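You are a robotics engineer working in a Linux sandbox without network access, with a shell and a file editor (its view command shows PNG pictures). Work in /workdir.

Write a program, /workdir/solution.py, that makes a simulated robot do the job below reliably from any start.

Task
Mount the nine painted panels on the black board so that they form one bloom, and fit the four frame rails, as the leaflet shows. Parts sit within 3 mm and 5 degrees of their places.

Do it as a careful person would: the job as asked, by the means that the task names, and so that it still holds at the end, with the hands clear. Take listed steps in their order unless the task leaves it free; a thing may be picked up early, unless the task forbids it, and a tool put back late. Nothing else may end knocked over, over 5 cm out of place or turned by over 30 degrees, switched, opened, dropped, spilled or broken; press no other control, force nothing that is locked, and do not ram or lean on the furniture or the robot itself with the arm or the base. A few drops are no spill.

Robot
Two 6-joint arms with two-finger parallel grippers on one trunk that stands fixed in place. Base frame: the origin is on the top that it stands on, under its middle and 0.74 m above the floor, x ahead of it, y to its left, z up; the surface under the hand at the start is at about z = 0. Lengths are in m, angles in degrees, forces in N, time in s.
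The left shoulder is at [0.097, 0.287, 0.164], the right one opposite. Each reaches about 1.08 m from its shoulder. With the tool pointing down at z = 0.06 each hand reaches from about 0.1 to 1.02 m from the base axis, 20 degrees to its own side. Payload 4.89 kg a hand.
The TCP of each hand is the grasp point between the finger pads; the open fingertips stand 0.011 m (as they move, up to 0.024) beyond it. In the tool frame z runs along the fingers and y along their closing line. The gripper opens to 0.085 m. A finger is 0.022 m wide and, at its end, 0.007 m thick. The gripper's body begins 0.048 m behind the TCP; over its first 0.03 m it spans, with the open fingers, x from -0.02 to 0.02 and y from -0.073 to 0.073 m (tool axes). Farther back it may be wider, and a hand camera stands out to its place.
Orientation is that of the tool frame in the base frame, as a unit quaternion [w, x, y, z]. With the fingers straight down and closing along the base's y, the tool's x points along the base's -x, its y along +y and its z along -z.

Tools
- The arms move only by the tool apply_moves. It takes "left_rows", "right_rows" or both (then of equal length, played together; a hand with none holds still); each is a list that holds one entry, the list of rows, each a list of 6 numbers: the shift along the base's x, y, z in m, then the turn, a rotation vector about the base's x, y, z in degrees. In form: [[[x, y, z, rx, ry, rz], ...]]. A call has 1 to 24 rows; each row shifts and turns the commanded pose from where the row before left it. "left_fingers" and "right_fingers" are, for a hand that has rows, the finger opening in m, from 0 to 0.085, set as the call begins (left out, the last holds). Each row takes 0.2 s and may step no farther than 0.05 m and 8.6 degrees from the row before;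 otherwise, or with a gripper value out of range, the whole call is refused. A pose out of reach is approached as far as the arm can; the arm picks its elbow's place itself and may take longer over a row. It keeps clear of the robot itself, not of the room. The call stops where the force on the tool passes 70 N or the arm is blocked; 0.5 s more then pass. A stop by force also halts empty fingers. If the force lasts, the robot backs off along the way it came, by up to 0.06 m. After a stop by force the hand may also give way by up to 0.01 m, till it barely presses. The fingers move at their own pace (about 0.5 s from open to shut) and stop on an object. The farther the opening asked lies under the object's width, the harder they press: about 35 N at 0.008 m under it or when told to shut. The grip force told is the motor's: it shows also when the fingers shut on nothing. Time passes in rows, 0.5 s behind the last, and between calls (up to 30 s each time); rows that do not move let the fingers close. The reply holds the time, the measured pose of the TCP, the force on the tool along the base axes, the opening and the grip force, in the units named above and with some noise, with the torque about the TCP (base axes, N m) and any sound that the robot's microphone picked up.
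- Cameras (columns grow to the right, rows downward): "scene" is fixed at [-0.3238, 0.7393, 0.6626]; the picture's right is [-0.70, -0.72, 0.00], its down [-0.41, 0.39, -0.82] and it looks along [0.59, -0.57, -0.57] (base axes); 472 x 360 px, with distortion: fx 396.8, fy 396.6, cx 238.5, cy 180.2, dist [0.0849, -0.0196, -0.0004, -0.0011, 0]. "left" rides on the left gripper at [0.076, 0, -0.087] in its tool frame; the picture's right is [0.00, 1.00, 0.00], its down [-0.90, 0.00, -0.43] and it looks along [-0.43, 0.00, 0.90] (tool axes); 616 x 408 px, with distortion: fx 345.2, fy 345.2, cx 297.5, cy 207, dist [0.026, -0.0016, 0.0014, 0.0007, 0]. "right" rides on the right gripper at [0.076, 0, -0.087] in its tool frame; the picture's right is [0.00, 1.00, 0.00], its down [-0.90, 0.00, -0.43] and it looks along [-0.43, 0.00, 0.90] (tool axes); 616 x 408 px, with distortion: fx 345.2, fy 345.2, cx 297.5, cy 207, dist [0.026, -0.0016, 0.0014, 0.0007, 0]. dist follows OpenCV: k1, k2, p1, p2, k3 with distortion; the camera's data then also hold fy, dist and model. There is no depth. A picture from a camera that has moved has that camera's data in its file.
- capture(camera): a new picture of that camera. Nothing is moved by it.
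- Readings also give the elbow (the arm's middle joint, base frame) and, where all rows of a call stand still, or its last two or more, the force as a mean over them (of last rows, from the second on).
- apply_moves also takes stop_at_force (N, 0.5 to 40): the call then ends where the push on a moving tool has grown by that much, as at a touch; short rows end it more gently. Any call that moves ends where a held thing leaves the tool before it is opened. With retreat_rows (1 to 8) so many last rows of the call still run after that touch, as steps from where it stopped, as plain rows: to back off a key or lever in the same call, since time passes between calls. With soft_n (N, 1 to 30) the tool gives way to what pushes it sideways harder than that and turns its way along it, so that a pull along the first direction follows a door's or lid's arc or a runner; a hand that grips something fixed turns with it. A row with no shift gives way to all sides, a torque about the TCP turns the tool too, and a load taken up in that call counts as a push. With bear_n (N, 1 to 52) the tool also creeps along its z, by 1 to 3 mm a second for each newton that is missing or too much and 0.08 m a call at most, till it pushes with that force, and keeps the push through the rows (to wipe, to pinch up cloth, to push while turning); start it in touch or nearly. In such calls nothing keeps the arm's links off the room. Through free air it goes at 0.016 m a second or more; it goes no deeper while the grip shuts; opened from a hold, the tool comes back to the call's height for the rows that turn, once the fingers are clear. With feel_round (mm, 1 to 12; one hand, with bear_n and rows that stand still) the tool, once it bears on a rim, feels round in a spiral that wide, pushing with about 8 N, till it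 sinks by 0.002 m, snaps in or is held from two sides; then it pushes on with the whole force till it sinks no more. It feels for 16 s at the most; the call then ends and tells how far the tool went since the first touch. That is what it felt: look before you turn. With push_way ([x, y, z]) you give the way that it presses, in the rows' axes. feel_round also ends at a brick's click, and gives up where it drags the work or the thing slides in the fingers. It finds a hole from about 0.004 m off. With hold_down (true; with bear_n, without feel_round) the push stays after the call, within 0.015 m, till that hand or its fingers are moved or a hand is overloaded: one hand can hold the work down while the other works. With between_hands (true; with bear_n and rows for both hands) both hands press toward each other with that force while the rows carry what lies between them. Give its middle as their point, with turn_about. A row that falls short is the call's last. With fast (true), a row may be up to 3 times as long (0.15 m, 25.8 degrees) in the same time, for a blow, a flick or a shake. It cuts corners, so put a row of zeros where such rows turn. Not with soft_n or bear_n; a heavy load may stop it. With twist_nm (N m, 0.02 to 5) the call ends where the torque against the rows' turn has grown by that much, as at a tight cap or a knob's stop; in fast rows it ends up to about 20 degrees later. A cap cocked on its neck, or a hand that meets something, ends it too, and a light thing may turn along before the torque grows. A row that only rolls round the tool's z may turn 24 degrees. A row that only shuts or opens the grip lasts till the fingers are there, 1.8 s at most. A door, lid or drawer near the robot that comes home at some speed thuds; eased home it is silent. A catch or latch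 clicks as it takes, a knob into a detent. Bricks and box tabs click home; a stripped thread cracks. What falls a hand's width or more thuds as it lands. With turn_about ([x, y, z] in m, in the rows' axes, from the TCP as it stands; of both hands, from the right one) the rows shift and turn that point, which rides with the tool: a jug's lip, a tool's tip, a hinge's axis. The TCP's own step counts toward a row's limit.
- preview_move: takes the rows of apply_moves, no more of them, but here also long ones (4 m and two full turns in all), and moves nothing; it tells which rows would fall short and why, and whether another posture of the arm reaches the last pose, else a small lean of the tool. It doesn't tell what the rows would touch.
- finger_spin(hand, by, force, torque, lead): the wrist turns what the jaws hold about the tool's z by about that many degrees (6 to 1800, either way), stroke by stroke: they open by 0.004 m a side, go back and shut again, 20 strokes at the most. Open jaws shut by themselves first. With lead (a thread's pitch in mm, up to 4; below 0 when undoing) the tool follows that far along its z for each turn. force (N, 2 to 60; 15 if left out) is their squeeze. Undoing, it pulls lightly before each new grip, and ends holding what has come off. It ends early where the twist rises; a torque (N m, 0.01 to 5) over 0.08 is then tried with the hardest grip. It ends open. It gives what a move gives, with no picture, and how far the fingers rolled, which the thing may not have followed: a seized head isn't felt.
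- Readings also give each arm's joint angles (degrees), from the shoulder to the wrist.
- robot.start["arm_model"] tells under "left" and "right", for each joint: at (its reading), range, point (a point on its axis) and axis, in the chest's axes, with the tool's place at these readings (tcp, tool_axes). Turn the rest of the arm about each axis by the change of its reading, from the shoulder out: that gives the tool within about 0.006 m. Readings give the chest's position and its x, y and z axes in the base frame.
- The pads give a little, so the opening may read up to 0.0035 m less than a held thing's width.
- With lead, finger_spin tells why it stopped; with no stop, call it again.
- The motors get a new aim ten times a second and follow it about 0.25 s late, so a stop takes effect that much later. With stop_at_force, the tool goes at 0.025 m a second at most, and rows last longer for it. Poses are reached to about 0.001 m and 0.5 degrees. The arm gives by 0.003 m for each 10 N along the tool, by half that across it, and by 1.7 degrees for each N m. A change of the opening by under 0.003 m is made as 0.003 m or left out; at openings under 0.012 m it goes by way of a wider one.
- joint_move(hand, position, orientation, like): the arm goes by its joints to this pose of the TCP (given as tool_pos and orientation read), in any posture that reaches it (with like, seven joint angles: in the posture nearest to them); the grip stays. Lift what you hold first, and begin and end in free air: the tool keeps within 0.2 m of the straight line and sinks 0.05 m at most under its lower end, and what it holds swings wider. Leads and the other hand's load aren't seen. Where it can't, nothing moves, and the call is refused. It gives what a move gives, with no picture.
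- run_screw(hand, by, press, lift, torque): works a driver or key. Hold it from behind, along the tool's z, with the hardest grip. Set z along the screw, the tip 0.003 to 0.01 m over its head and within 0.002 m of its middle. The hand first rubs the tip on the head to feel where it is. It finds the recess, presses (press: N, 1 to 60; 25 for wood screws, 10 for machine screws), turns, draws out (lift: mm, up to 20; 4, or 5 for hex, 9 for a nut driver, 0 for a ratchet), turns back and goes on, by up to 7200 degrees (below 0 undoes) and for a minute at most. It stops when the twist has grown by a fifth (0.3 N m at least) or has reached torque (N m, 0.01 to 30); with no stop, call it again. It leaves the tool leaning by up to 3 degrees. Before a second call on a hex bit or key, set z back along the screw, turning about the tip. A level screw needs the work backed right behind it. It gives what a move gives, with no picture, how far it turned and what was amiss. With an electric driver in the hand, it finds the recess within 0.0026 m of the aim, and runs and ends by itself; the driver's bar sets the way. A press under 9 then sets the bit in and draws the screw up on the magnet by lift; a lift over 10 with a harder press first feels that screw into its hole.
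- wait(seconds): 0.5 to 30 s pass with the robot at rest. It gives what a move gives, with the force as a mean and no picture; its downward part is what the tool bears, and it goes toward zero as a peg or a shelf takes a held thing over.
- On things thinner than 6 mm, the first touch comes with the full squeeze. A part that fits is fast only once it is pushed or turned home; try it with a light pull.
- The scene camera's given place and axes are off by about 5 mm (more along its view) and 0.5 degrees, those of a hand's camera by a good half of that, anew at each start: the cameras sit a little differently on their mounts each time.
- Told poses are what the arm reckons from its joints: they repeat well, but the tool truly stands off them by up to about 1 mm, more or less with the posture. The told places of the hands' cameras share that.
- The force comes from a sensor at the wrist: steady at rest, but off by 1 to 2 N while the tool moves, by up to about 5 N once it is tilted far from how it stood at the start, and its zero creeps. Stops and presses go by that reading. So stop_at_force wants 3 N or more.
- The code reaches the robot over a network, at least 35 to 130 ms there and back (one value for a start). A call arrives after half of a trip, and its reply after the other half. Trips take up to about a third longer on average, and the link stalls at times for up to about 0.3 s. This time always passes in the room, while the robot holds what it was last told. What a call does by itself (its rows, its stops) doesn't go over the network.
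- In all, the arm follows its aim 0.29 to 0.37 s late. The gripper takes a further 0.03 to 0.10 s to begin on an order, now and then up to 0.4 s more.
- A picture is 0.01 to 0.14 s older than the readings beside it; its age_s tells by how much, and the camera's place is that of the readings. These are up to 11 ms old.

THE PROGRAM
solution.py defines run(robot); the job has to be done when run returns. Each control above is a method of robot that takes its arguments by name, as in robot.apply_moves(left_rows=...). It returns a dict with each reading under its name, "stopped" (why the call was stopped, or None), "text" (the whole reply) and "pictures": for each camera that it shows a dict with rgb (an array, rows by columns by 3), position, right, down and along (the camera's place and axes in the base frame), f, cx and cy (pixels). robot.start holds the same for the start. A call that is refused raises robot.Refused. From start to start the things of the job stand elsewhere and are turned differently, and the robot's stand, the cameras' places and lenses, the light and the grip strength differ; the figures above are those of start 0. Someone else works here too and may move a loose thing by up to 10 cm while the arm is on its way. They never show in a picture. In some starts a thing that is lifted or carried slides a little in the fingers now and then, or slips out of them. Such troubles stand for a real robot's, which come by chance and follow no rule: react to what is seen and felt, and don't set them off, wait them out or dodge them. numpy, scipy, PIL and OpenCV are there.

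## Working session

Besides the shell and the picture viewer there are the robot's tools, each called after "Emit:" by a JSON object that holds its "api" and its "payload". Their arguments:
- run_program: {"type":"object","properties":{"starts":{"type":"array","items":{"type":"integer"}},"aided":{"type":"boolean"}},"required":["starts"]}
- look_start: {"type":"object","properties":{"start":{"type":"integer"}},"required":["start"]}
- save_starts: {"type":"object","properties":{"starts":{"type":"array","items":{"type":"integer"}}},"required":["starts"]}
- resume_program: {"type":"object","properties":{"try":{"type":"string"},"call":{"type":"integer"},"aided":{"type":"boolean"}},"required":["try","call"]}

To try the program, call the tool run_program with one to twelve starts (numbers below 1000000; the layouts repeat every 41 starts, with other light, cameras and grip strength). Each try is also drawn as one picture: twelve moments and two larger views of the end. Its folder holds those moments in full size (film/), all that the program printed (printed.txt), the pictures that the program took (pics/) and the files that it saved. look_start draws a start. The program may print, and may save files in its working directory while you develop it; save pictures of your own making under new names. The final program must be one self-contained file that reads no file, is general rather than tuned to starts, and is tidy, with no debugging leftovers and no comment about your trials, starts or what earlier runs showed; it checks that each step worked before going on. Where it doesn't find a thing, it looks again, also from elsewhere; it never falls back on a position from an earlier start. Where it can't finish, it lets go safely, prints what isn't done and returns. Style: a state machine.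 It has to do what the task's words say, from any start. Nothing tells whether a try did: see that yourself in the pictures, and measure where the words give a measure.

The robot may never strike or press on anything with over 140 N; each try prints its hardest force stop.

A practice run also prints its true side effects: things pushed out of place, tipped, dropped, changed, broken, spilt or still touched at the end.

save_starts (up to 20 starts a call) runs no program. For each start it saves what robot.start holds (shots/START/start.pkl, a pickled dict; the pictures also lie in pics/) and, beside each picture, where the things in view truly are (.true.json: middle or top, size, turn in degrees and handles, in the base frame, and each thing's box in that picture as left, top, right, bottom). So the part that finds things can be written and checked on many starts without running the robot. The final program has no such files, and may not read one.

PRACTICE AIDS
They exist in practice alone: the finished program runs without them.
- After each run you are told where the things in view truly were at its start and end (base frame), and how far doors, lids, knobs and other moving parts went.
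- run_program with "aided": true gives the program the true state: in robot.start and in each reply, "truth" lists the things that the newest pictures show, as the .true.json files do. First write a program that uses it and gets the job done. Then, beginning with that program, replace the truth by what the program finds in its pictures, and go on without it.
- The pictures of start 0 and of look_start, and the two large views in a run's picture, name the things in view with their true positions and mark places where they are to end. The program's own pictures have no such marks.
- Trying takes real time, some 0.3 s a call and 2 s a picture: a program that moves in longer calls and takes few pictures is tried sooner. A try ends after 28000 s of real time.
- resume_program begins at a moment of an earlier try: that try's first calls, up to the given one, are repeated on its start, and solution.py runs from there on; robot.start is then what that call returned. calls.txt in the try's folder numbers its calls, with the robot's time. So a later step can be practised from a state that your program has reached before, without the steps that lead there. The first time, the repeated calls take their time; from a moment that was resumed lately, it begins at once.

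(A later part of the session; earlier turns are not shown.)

Emit:
{"api": "run_program", "payload": {"starts": [820,821,822,823,824,825,826,827,828,829,830,831]}}

```text
start 820: the program ran to its end; ended at 718 s after 434 calls; force stops 0; side effects: none; picture: runs/047_start820/film.png
truly, at the start (base frame, m): painted panel middle [0.109, 0.105, 0.009], turned -2.0 degrees; painted panel middle [0.26, 0.517, 0.009], turned -77.0 degrees; painted panel middle [0.437, 0.055, 0.009], turned -148.0 degrees; painted panel middle [0.438, 0.24, 0.009], turned -113.0 degrees; painted panel middle [0.179, 0.354, 0.009], turned 140.0 degrees; painted panel middle [0.1, 0.201, 0.009], turned 38.0 degrees; painted panel middle [0.406, 0.388, 0.009], turned -149.0 degrees; painted panel middle [0.335, 0.333, 0.009], turned 120.0 degrees; painted panel middle [0.441, 0.129, 0.009], turned -111.0 degrees; short frame rail middle [0.339, -0.081, 0.011], turned -1.0 degrees; long frame rail middle [0.375, -0.168, 0.011], turned 0.0 degrees; short frame rail middle [0.351, -0.302, 0.011], turned -4.0 degrees; long frame rail middle [0.212, -0.21, 0.011], turned -5.0 degrees; framing leaflet middle [0.607, 0.139, 0.133], turned -94.0 degrees; back board middle [0.282, 0.08, 0.016], turned -90.0 degrees
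truly, at the end (base frame, m): painted panel middle [0.337, 0.146, 0.018], turned -90.0 degrees; painted panel middle [0.336, 0.086, 0.018], turned -90.0 degrees; painted panel middle [0.337, 0.021, 0.018], turned -89.0 degrees; painted panel middle [0.276, 0.146, 0.018], turned -90.0 degrees; painted panel middle [0.276, 0.086, 0.018], turned -90.0 degrees; painted panel middle [0.276, 0.021, 0.018], turned -90.0 degrees; painted panel middle [0.221, 0.146, 0.018], turned -90.0 degrees; painted panel middle [0.221, 0.086, 0.018], turned -90.0 degrees; painted panel middle [0.221, 0.021, 0.018], turned -90.0 degrees; short frame rail middle [0.281, -0.025, 0.02], turned 0.0 degrees; long frame rail middle [0.38, 0.081, 0.02], turned 90.0 degrees; short frame rail middle [0.281, 0.186, 0.02], turned 0.0 degrees; long frame rail middle [0.183, 0.08, 0.02], turned -90.0 degrees; back board middle [0.281, 0.081, 0.016], turned -90.0 degrees; framing leaflet middle [0.607, 0.139, 0.133], turned -94.0 degrees
All panels and rails are seated.

start 821: the program ran to its end; ended at 688 s after 437 calls; force stops 0; side effects: none; picture: runs/047_start821/film.png
truly, at the start (base frame, m): painted panel middle [0.489, 0.815, 0.009], turned 11.0 degrees; painted panel middle [0.159, 0.746, 0.009], turned -135.0 degrees; painted panel middle [0.282, 0.6, 0.009], turned -144.0 degrees; painted panel middle [0.405, 0.619, 0.009], turned -176.0 degrees; painted panel middle [0.5, 0.439, 0.009], turned -98.0 degrees; painted panel middle [0.352, 0.709, 0.009], turned 73.0 degrees; painted panel middle [0.502, 0.628, 0.009], turned 34.0 degrees; painted panel middle [0.335, 0.806, 0.009], turned -4.0 degrees; painted panel middle [0.151, 0.539, 0.009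], turned -125.0 degrees; short frame rail middle [0.339, 0.269, 0.011], turned 178.0 degrees; long frame rail middle [0.382, 0.215, 0.011], turned 6.0 degrees; short frame rail middle [0.451, 0.154, 0.011], turned 2.0 degrees; long frame rail middle [0.266, 0.071, 0.011], turned -10.0 degrees; poured clock face middle [0.337, -0.03, 0.034], turned -70.0 degrees; clock leaflet middle [0.646, -0.25, 0.133], turned -90.0 degrees; clock case middle [0.357, -0.25, 0.021], turned -90.0 degrees
truly, at the end (base frame, m): painted panel middle [0.388, 0.495, 0.018], turned -90.0 degrees; painted panel middle [0.388, 0.435, 0.018], turned -90.0 degrees; painted panel middle [0.388, 0.37, 0.018], turned -90.0 degrees; painted panel middle [0.328, 0.496, 0.018], turned -90.0 degrees; painted panel middle [0.327, 0.435, 0.018], turned -90.0 degrees; painted panel middle [0.327, 0.371, 0.018], turned -90.0 degrees; painted panel middle [0.272, 0.496, 0.018], turned -90.0 degrees; painted panel middle [0.272, 0.435, 0.018], turned -90.0 degrees; painted panel middle [0.272, 0.371, 0.018], turned -89.0 degrees; short frame rail middle [0.333, 0.325, 0.02], turned 180.0 degrees; long frame rail middle [0.431, 0.43, 0.02], turned 90.0 degrees; short frame rail middle [0.333, 0.536, 0.02], turned 0.0 degrees; long frame rail middle [0.235, 0.431, 0.02], turned 90.0 degrees; back board middle [0.333, 0.431, 0.016], turned -90.0 degrees; framing leaflet middle [0.66, 0.515, 0.133], turned -87.0 degrees; clock movement middle [0.421, -0.414, 0.027], turned -8.0 degrees
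All panels and rails are seated.

start 822: the program ran to its end; ended at 1039 s after 612 calls; force stops 0; side effects: none; picture: runs/047_start822/film.png
truly, at the start (base frame, m): painted panel middle [0.499, -0.179, 0.009], turned 87.0 degrees; painted panel middle [0.155, 0.342, 0.009], turned -103.0 degrees; painted panel middle [0.462, 0.304, 0.009], turned -125.0 degrees; painted panel middle [0.134, 0.215, 0.009], turned 91.0 degrees; painted panel middle [0.3, 0.167, 0.009], turned -138.0 degrees; painted panel middle [0.386, 0.23, 0.009], turned 85.0 degrees; painted panel middle [0.371, 0.309, 0.009], turned 111.0 degrees; short frame rail middle [0.297, -0.25, 0.011], turned 1.0 degrees; long frame rail middle [0.362, -0.302, 0.011], turned 4.0 degrees; short frame rail middle [0.347, -0.355, 0.011], turned 177.0 degrees; long frame rail middle [0.359, -0.44, 0.011], turned 173.0 degrees; framing leaflet middle [0.66, -0.062, 0.133], turned -84.0 degrees; poured clock face middle [0.337, -0.53, 0.034], turned -70.0 degrees; clock leaflet middle [0.646, -0.75, 0.133], turned -90.0 degrees
truly, at the end (base frame, m): painted panel middle [0.388, -0.005, 0.018], turned -90.0 degrees; painted panel middle [0.388, -0.065, 0.018], turned -90.0 degrees; painted panel middle [0.388, -0.13, 0.018], turned -90.0 degrees; painted panel middle [0.328, -0.005, 0.018], turned -90.0 degrees; painted panel middle [0.327, -0.065, 0.018], turned -90.0 degrees; painted panel middle [0.328, -0.13, 0.018], turned -90.0 degrees; painted panel middle [0.272, -0.005, 0.018], turned -89.0 degrees; painted panel middle [0.272, -0.065, 0.018], turned -90.0 degrees; painted panel middle [0.272, -0.13, 0.018], turned -90.0 degrees; short frame rail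 middle [0.333, -0.175, 0.02], turned 0.0 degrees; long frame rail middle [0.431, -0.07, 0.02], turned 90.0 degrees; short frame rail middle [0.333, 0.035, 0.02], turned -180.0 degrees; long frame rail middle [0.234, -0.07, 0.02], turned 90.0 degrees; back board middle [0.333, -0.07, 0.016], turned -90.0 degrees; framing leaflet middle [0.66, -0.062, 0.133], turned -84.0 degrees; poured clock face middle [0.337, -0.53, 0.034], turned -70.0 degrees
grasp: the fingers did not close on panel 1
carry: the right arm did not get through: stopped in row 15 (right hand): the held thing left the tool; the commanded pose is now the measured one
carry: the right arm did not get through: stopped in row 10 (right hand): the held thing left the tool; the commanded pose is now the measured one
All panels and rails are seated.

start 823: the program ran to its end; ended at 878 s after 539 calls; force stops 0; side effects: none; picture: runs/047_start823/film.png
truly, at the start (base frame, m): painted panel middle [0.377, 0.553, 0.009], turned 112.0 degrees; painted panel middle [0.489, 0.351, 0.009], turned 130.0 degrees; painted panel middle [0.16, 0.228, 0.009], turned -41.0 degrees; painted panel middle [0.341, 0.376, 0.009], turned -85.0 degrees; painted panel middle [0.473, 0.493, 0.009], turned -16.0 degrees; painted panel middle [0.413, 0.255, 0.009], turned 133.0 degrees; painted panel middle [0.166, 0.032, 0.009], turned 135.0 degrees; painted panel middle [0.305, 0.482, 0.009], turned -7.0 degrees; short frame rail middle [0.252, -0.074, 0.011], turned 8.0 degrees; long frame rail middle [0.364, -0.134, 0.011], turned 4.0 degrees; short frame rail middle [0.282, -0.192, 0.011], turned -1.0 degrees; long frame rail middle [0.419, -0.291, 0.011], turned -175.0 degrees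; framing leaflet middle [0.653, 0.041, 0.133], turned -91.0 degrees; back board middle [0.332, 0.08, 0.016], turned -90.0 degrees
truly, at the end (base frame, m): painted panel middle [0.388, 0.144, 0.018], turned -90.0 degrees; painted panel middle [0.388, 0.084, 0.018], turned -90.0 degrees; painted panel middle [0.388, 0.02, 0.018], turned -90.0 degrees; painted panel middle [0.328, 0.144, 0.018], turned -90.0 degrees; painted panel middle [0.327, 0.085, 0.018], turned -90.0 degrees; painted panel middle [0.328, 0.02, 0.018], turned -90.0 degrees; painted panel middle [0.272, 0.145, 0.018], turned -89.0 degrees; painted panel middle [0.272, 0.084, 0.018], turned -90.0 degrees; painted panel middle [0.272, 0.02, 0.018], turned -90.0 degrees; short frame rail middle [0.333, -0.026, 0.02], turned 0.0 degrees; long frame rail middle [0.431, 0.08, 0.02], turned 90.0 degrees; short frame rail middle [0.332, 0.185, 0.02], turned 0.0 degrees; long frame rail middle [0.234, 0.079, 0.02], turned -90.0 degrees; back board middle [0.333, 0.08, 0.016], turned -90.0 degrees; framing leaflet middle [0.653, 0.041, 0.133], turned -91.0 degrees; poured clock face middle [0.337, -0.38, 0.034], turned -70.0 degrees
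carry: the left arm did not get through: stopped in row 9 (left hand): the held thing left the tool; the commanded pose is now the measured one
panel 1 doesn't sit in its seat
panel 1 doesn't sit in its seat
All panels and rails are seated.

start 824: the program ran to its end; ended at 691 s after 444 calls; force stops 0; side effects: none; picture: runs/047_start824/film.png
truly, at the start (base frame, m): painted panel middle [0.474, 0.188, 0.009], turned -70.0 degrees; painted panel middle [0.41, 0.284, 0.009], turned -73.0 degrees; painted panel middle [0.362, 0.481, 0.009], turned 157.0 degrees; painted panel middle [0.174, 0.004, 0.009], turned 66.0 degrees; painted panel middle [0.269, 0.251, 0.009], turned -123.0 degrees; painted panel middle [0.529, 0.386, 0.009], turned 10.0 degrees; painted panel middle [0.153, 0.11, 0.009], turned -139.0 degrees; painted panel middle [0.173, 0.24, 0.009], turned 129.0 degrees; painted panel middle [0.293, 0.347, 0.009], turned -52.0 degrees; short frame rail middle [0.344, -0.146, 0.011], turned 173.0 degrees; long frame rail middle [0.382, -0.2, 0.011], turned -3.0 degrees; short frame rail middle [0.307, -0.278, 0.011], turned -2.0 degrees; long frame rail middle [0.304, -0.342, 0.011], turned -170.0 degrees; framing leaflet middle [0.617, 0.064, 0.133], turned -90.0 degrees; poured clock face middle [0.337, -0.43, 0.034], turned -70.0 degrees; clock leaflet middle [0.646, -0.65, 0.133], turned -90.0 degrees
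truly, at the end (base frame, m): painted panel middle [0.387, 0.096, 0.018], turned -90.0 degrees; painted panel middle [0.388, 0.035, 0.018], turned -89.0 degrees; painted panel middle [0.388, -0.03, 0.018], turned -89.0 degrees; painted panel middle [0.326, 0.095, 0.018], turned -90.0 degrees; painted panel middle [0.327, 0.035, 0.018], turned -89.0 degrees; painted panel middle [0.327, -0.03, 0.018], turned -89.0 degrees; painted panel middle [0.271, 0.094, 0.018], turned -90.0 degrees; painted panel middle [0.272, 0.034, 0.018], turned -90.0 degrees; painted panel middle [0.273, -0.03, 0.018], turned -89.0 degrees; short frame rail middle [0.333, -0.075, 0.02], turned -180.0 degrees; long frame rail middle [0.43, 0.031, 0.02], turned -89.0 degrees; short frame rail middle [0.332, 0.135, 0.02], turned 1.0 degrees; long frame rail middle [0.234, 0.029, 0.02], turned -90.0 degrees; framing leaflet middle [0.617, 0.064, 0.133], turned -90.0 degrees; back board middle [0.332, 0.03, 0.016], turned -89.0 degrees
grasp: the fingers did not close on panel 5
All panels and rails are seated.

start 825: the program ran to its end; ended at 646 s after 424 calls; force stops 0; side effects: none; picture: runs/047_start825/film.png
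truly, at the start (base frame, m): painted panel middle [0.295, 0.25, 0.009], turned -22.0 degrees; painted panel middle [0.215, 0.451, 0.009], turned -135.0 degrees; painted panel middle [0.404, 0.323, 0.009], turned -104.0 degrees; painted panel middle [0.257, 0.352, 0.009], turned -12.0 degrees; painted panel middle [0.41, 0.208, 0.009], turned -165.0 degrees; painted panel middle [0.388, 0.411, 0.009], turned -16.0 degrees; painted panel middle [0.448, 0.511, 0.009], turned -85.0 degrees; painted panel middle [0.519, 0.235, 0.009], turned -138.0 degrees; short frame rail middle [0.254, -0.153, 0.011], turned -4.0 degrees; long frame rail middle [0.332, -0.197, 0.011], turned 0.0 degrees; short frame rail middle [0.339, -0.249, 0.011], turned 0.0 degrees; long frame rail middle [0.283, -0.292, 0.011], turned -2.0 degrees; framing leaflet middle [0.601, -0.099, 0.133], turned -101.0 degrees; back board middle [0.332, 0.03, 0.016], turned -90.0 degrees
truly, at the end (base frame, m): painted panel middle [0.387, 0.095, 0.018], turned -89.0 degrees; painted panel middle [0.387, 0.035, 0.018], turned -90.0 degrees; painted panel middle [0.387, -0.03, 0.018], turned -90.0 degrees; painted panel middle [0.327, 0.095, 0.018], turned -90.0 degrees; painted panel middle [0.326, 0.035, 0.018], turned -90.0 degrees; painted panel middle [0.326, -0.03, 0.018], turned -90.0 degrees; painted panel middle [0.271, 0.095, 0.018], turned -90.0 degrees; painted panel middle [0.272, 0.034, 0.018], turned -90.0 degrees; painted panel middle [0.271, -0.03, 0.018], turned -90.0 degrees; short frame rail middle [0.332, -0.075, 0.02], turned 0.0 degrees; long frame rail middle [0.234, 0.03, 0.02], turned 90.0 degrees; short frame rail middle [0.332, 0.135, 0.02], turned 0.0 degrees; long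 frame rail middle [0.43, 0.03, 0.02], turned -90.0 degrees; back board middle [0.332, 0.03, 0.016], turned -90.0 degrees; framing leaflet middle [0.601, -0.099, 0.133], turned -101.0 degrees; poured clock face middle [0.337, -0.43, 0.034], turned -70.0 degrees
All panels and rails are seated.

start 826: the program ran to its end; ended at 790 s after 466 calls; force stops 0; side effects: none; picture: runs/047_start826/film.png
truly, at the start (base frame, m): painted panel middle [0.022, 0.268, 0.009], turned -80.0 degrees; painted panel middle [0.161, 0.053, 0.009], turned 164.0 degrees; painted panel middle [0.413, 0.487, 0.009], turned -73.0 degrees; painted panel middle [0.145, 0.27, 0.009], turned -101.0 degrees; painted panel middle [0.415, 0.234, 0.009], turned 88.0 degrees; painted panel middle [0.327, 0.427, 0.009], turned -131.0 degrees; painted panel middle [0.212, 0.278, 0.009], turned 89.0 degrees; painted panel middle [0.294, 0.23, 0.009], turned -32.0 degrees; painted panel middle [0.53, 0.312, 0.009], turned -151.0 degrees; short frame rail middle [0.318, -0.15, 0.011], turned 5.0 degrees; long frame rail middle [0.349, -0.202, 0.011], turned 3.0 degrees; short frame rail middle [0.312, -0.255, 0.011], turned 2.0 degrees; long frame rail middle [0.332, -0.295, 0.011], turned 0.0 degrees; framing leaflet middle [0.628, 0.006, 0.133], turned -88.0 degrees; back board middle [0.332, 0.03, 0.016], turned -90.0 degrees
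truly, at the end (base frame, m): painted panel middle [0.388, 0.094, 0.018], turned -90.0 degrees; painted panel middle [0.388, 0.034, 0.018], turned -90.0 degrees; painted panel middle [0.388, -0.03, 0.018], turned -90.0 degrees; painted panel middle [0.327, 0.094, 0.018], turned -90.0 degrees; painted panel middle [0.327, 0.035, 0.018], turned -90.0 degrees; painted panel middle [0.327, -0.03, 0.018], turned -90.0 degrees; painted panel middle [0.273, 0.095, 0.018], turned -90.0 degrees; painted panel middle [0.272, 0.035, 0.018], turned -90.0 degrees; painted panel middle [0.272, -0.03, 0.018], turned -90.0 degrees; short frame rail middle [0.333, -0.076, 0.02], turned 0.0 degrees; long frame rail middle [0.431, 0.03, 0.02], turned 90.0 degrees; short frame rail middle [0.333, 0.135, 0.02], turned 180.0 degrees; long frame rail middle [0.234, 0.03, 0.02], turned 90.0 degrees; back board middle [0.333, 0.03, 0.016], turned -90.0 degrees; framing leaflet middle [0.628, 0.006, 0.133], turned -88.0 degrees
grasp: the fingers did not close on panel 1
All panels and rails are seated.

start 827: the program ran to its end; ended at 665 s after 430 calls; force stops 0; side effects: none; picture: runs/047_start827/film.png
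truly, at the start (base frame, m): painted panel middle [0.461, 0.21, 0.009], turned -86.0 degrees; painted panel middle [0.222, 0.457, 0.009], turned -7.0 degrees; painted panel middle [0.114, 0.11, 0.009], turned 19.0 degrees; painted panel middle [0.404, 0.329, 0.009], turned -126.0 degrees; painted panel middle [0.157, 0.218, 0.009], turned -169.0 degrees; painted panel middle [0.56, 0.294, 0.009], turned -149.0 degrees; painted panel middle [0.42, 0.429, 0.009], turned 153.0 degrees; painted panel middle [0.243, 0.26, 0.009], turned -143.0 degrees; painted panel middle [0.512, 0.084, 0.009], turned 95.0 degrees; short frame rail middle [0.342, -0.133, 0.011], turned 8.0 degrees; long frame rail middle [0.322, -0.195, 0.011], turned 174.0 degrees; short frame rail middle [0.341, -0.245, 0.011], turned 2.0 degrees; long frame rail middle [0.326, -0.291, 0.011], turned 3.0 degrees; framing leaflet middle [0.649, 0.013, 0.133], turned -88.0 degrees; back board middle [0.332, 0.03, 0.016], turned -90.0 degrees
truly, at the end (base frame, m): painted panel middle [0.387, 0.095, 0.018], turned -90.0 degrees; painted panel middle [0.387, 0.035, 0.018], turned -90.0 degrees; painted panel middle [0.386, -0.03, 0.018], turned -90.0 degrees; painted panel middle [0.327, 0.096, 0.018], turned -90.0 degrees; painted panel middle [0.326, 0.036, 0.018], turned -90.0 degrees; painted panel middle [0.327, -0.029, 0.018], turned -90.0 degrees; painted panel middle [0.271, 0.096, 0.018], turned -90.0 degrees; painted panel middle [0.271, 0.036, 0.018], turned -90.0 degrees; painted panel middle [0.271, -0.029, 0.018], turned -89.0 degrees; short frame rail middle [0.331, -0.075, 0.02], turned 0.0 degrees; long frame rail middle [0.233, 0.031, 0.02], turned -90.0 degrees; short frame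 rail middle [0.332, 0.136, 0.02], turned 0.0 degrees; long frame rail middle [0.43, 0.031, 0.02], turned 90.0 degrees; back board middle [0.331, 0.031, 0.016], turned -90.0 degrees; poured clock face middle [0.337, -0.43, 0.034], turned -70.0 degrees; drying puck middle [0.337, -0.43, 0.015], turned -90.0 degrees
All panels and rails are seated.

start 828: the program ran to its end; ended at 685 s after 428 calls; force stops 0; side effects: none; picture: runs/047_start828/film.png
truly, at the start (base frame, m): painted panel middle [0.322, 0.789, 0.009], turned -98.0 degrees; painted panel middle [0.163, 0.562, 0.009], turned 11.0 degrees; painted panel middle [0.367, 0.906, 0.009], turned -113.0 degrees; painted panel middle [0.386, 0.982, 0.009], turned -122.0 degrees; painted panel middle [0.141, 0.773, 0.009], turned 58.0 degrees; painted panel middle [0.585, 0.761, 0.009], turned -6.0 degrees; painted panel middle [0.45, 0.722, 0.009], turned -25.0 degrees; painted panel middle [0.137, 0.935, 0.009], turned 87.0 degrees; painted panel middle [0.131, 0.688, 0.009], turned 40.0 degrees; short frame rail middle [0.29, 0.358, 0.011], turned 2.0 degrees; long frame rail middle [0.325, 0.314, 0.011], turned 1.0 degrees; short frame rail middle [0.405, 0.239, 0.011], turned 14.0 degrees; long frame rail middle [0.414, 0.137, 0.011], turned -179.0 degrees; poured clock face middle [0.337, 0.07, 0.034], turned -70.0 degrees; clock leaflet middle [0.646, -0.15, 0.133], turned -90.0 degrees; clock case middle [0.357, -0.15, 0.021], turned -90.0 degrees
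truly, at the end (base frame, m): painted panel middle [0.388, 0.595, 0.018], turned -90.0 degrees; painted panel middle [0.388, 0.535, 0.018], turned -90.0 degrees; painted panel middle [0.387, 0.471, 0.018], turned -90.0 degrees; painted panel middle [0.327, 0.595, 0.018], turned -90.0 degrees; painted panel middle [0.328, 0.536, 0.018], turned -90.0 degrees; painted panel middle [0.327, 0.471, 0.018], turned -90.0 degrees; painted panel middle [0.273, 0.596, 0.018], turned -91.0 degrees; painted panel middle [0.272, 0.536, 0.018], turned -90.0 degrees; painted panel middle [0.272, 0.471, 0.018], turned -90.0 degrees; short frame rail middle [0.332, 0.426, 0.02], turned 0.0 degrees; long frame rail middle [0.234, 0.532, 0.02], turned 90.0 degrees; short frame rail middle [0.333, 0.636, 0.02], turned 0.0 degrees; long frame rail middle [0.431, 0.531, 0.02], turned -90.0 degrees; back board middle [0.332, 0.531, 0.016], turned -90.0 degrees; peg board middle [0.283, -0.38, 0.01], turned -90.0 degrees; clock movement middle [0.421, -0.314, 0.027], turned -8.0 degrees
All panels and rails are seated.

start 829: the program ran to its end; ended at 697 s after 460 calls; force stops 0; side effects: none; picture: runs/047_start829/film.png
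truly, at the start (base frame, m): painted panel middle [0.183, 0.16, 0.009], turned 160.0 degrees; painted panel middle [0.178, 0.397, 0.009], turned 70.0 degrees; painted panel middle [0.438, 0.48, 0.009], turned 132.0 degrees; painted panel middle [0.486, 0.016, 0.009], turned -9.0 degrees; painted panel middle [0.163, 0.294, 0.009], turned -23.0 degrees; painted panel middle [0.304, 0.341, 0.009], turned -99.0 degrees; painted panel middle [0.149, 0.074, 0.009], turned -40.0 degrees; painted panel middle [0.579, 0.352, 0.009], turned 42.0 degrees; painted panel middle [0.406, 0.319, 0.009], turned -80.0 degrees; short frame rail middle [0.362, -0.128, 0.011], turned 172.0 degrees; long frame rail middle [0.3, -0.184, 0.011], turned 177.0 degrees; short frame rail middle [0.288, -0.228, 0.011], turned 1.0 degrees; long frame rail middle [0.35, -0.329, 0.011], turned -16.0 degrees; framing leaflet middle [0.654, -0.003, 0.133], turned -87.0 degrees; clock leaflet middle [0.646, -0.65, 0.133], turned -90.0 degrees; back board middle [0.332, 0.03, 0.016], turned -90.0 degrees
truly, at the end (base frame, m): painted panel middle [0.387, 0.094, 0.018], turned -91.0 degrees; painted panel middle [0.387, 0.035, 0.018], turned -90.0 degrees; painted panel middle [0.387, -0.03, 0.018], turned -90.0 degrees; painted panel middle [0.327, 0.095, 0.018], turned -90.0 degrees; painted panel middle [0.327, 0.034, 0.018], turned -90.0 degrees; painted panel middle [0.326, -0.031, 0.018], turned -90.0 degrees; painted panel middle [0.271, 0.094, 0.018], turned -90.0 degrees; painted panel middle [0.271, 0.034, 0.018], turned -90.0 degrees; painted panel middle [0.271, -0.031, 0.018], turned -91.0 degrees; short frame rail middle [0.331, -0.076, 0.02], turned -180.0 degrees; long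 frame rail middle [0.233, 0.03, 0.02], turned -90.0 degrees; short frame rail middle [0.332, 0.135, 0.02], turned 0.0 degrees; long frame rail middle [0.43, 0.029, 0.02], turned -90.0 degrees; back board middle [0.331, 0.03, 0.016], turned -90.0 degrees; framing leaflet middle [0.654, -0.003, 0.133], turned -87.0 degrees
lift: the left arm did not get through: stopped in row 4 (left hand): the held thing left the tool; the commanded pose is now the measured one
All panels and rails are seated.

start 830: the program ran to its end; ended at 725 s after 444 calls; force stops 0; side effects: none; picture: runs/047_start830/film.png
truly, at the start (base frame, m): painted panel middle [0.432, 0.318, 0.009], turned 48.0 degrees; painted panel middle [0.287, 0.575, 0.009], turned 112.0 degrees; painted panel middle [0.451, 0.426, 0.009], turned -111.0 degrees; painted panel middle [0.204, 0.297, 0.009], turned -100.0 degrees; painted panel middle [0.344, 0.292, 0.009], turned -175.0 degrees; painted panel middle [0.221, 0.44, 0.009], turned -13.0 degrees; painted panel middle [0.429, 0.567, 0.009], turned -7.0 degrees; painted panel middle [0.506, 0.153, 0.009], turned 38.0 degrees; painted panel middle [0.329, 0.42, 0.009], turned -119.0 degrees; short frame rail middle [0.368, -0.039, 0.011], turned 3.0 degrees; long frame rail middle [0.425, -0.094, 0.011], turned -6.0 degrees; short frame rail middle [0.247, -0.151, 0.011], turned -6.0 degrees; long frame rail middle [0.226, -0.247, 0.011], turned 176.0 degrees; back board middle [0.332, 0.13, 0.016], turned -90.0 degrees; framing leaflet middle [0.675, 0.207, 0.133], turned -88.0 degrees
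truly, at the end (base frame, m): painted panel middle [0.388, 0.195, 0.018], turned -90.0 degrees; painted panel middle [0.388, 0.136, 0.018], turned -90.0 degrees; painted panel middle [0.388, 0.071, 0.018], turned -90.0 degrees; painted panel middle [0.328, 0.195, 0.018], turned -90.0 degrees; painted panel middle [0.328, 0.136, 0.018], turned -90.0 degrees; painted panel middle [0.328, 0.071, 0.018], turned -90.0 degrees; painted panel middle [0.272, 0.196, 0.018], turned -89.0 degrees; painted panel middle [0.273, 0.136, 0.018], turned -90.0 degrees; painted panel middle [0.272, 0.071, 0.018], turned -90.0 degrees; short frame rail middle [0.333, 0.026, 0.02], turned 0.0 degrees; long frame rail middle [0.431, 0.13, 0.02], turned -90.0 degrees; short frame rail middle [0.333, 0.236, 0.02], turned 0.0 degrees; long frame rail middle [0.234, 0.131, 0.02], turned 90.0 degrees; back board middle [0.333, 0.131, 0.016], turned -90.0 degrees; framing leaflet middle [0.675, 0.207, 0.133], turned -88.0 degrees
All panels and rails are seated.

start 831: the program ran to its end; ended at 639 s after 435 calls; force stops 0; side effects: none; picture: runs/047_start831/film.png
truly, at the start (base frame, m): painted panel middle [0.165, 0.334, 0.009], turned 95.0 degrees; painted panel middle [0.208, 0.229, 0.009], turned 174.0 degrees; painted panel middle [0.43, 0.18, 0.009], turned -124.0 degrees; painted panel middle [0.329, 0.135, 0.009], turned -94.0 degrees; painted panel middle [0.247, 0.124, 0.009], turned 73.0 degrees; painted panel middle [0.491, 0.083, 0.009], turned -160.0 degrees; painted panel middle [0.502, 0.283, 0.009], turned -133.0 degrees; painted panel middle [0.366, 0.271, 0.009], turned -19.0 degrees; painted panel middle [0.119, 0.066, 0.009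], turned 72.0 degrees; short frame rail middle [0.324, -0.23, 0.011], turned 5.0 degrees; long frame rail middle [0.283, -0.293, 0.011], turned 5.0 degrees; short frame rail middle [0.401, -0.353, 0.011], turned -1.0 degrees; long frame rail middle [0.332, -0.395, 0.011], turned 0.0 degrees; framing leaflet middle [0.675, -0.025, 0.133], turned -91.0 degrees; back board middle [0.332, -0.07, 0.016], turned -90.0 degrees
truly, at the end (base frame, m): painted panel middle [0.387, -0.005, 0.018], turned -90.0 degrees; painted panel middle [0.387, -0.066, 0.018], turned -90.0 degrees; painted panel middle [0.387, -0.13, 0.018], turned -90.0 degrees; painted panel middle [0.327, -0.006, 0.018], turned -90.0 degrees; painted panel middle [0.327, -0.065, 0.018], turned -90.0 degrees; painted panel middle [0.327, -0.13, 0.018], turned -90.0 degrees; painted panel middle [0.271, -0.006, 0.018], turned -90.0 degrees; painted panel middle [0.272, -0.066, 0.018], turned -90.0 degrees; painted panel middle [0.271, -0.131, 0.018], turned -90.0 degrees; short frame rail middle [0.332, -0.175, 0.02], turned 0.0 degrees; long frame rail middle [0.234, -0.07, 0.02], turned 90.0 degrees; short frame rail middle [0.332, 0.035, 0.02], turned 0.0 degrees; long frame rail middle [0.43, -0.07, 0.02], turned -90.0 degrees; back board middle [0.332, -0.07, 0.016], turned -90.0 degrees; framing leaflet middle [0.675, -0.025, 0.133], turned -91.0 degrees
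All panels and rails are seated.
```

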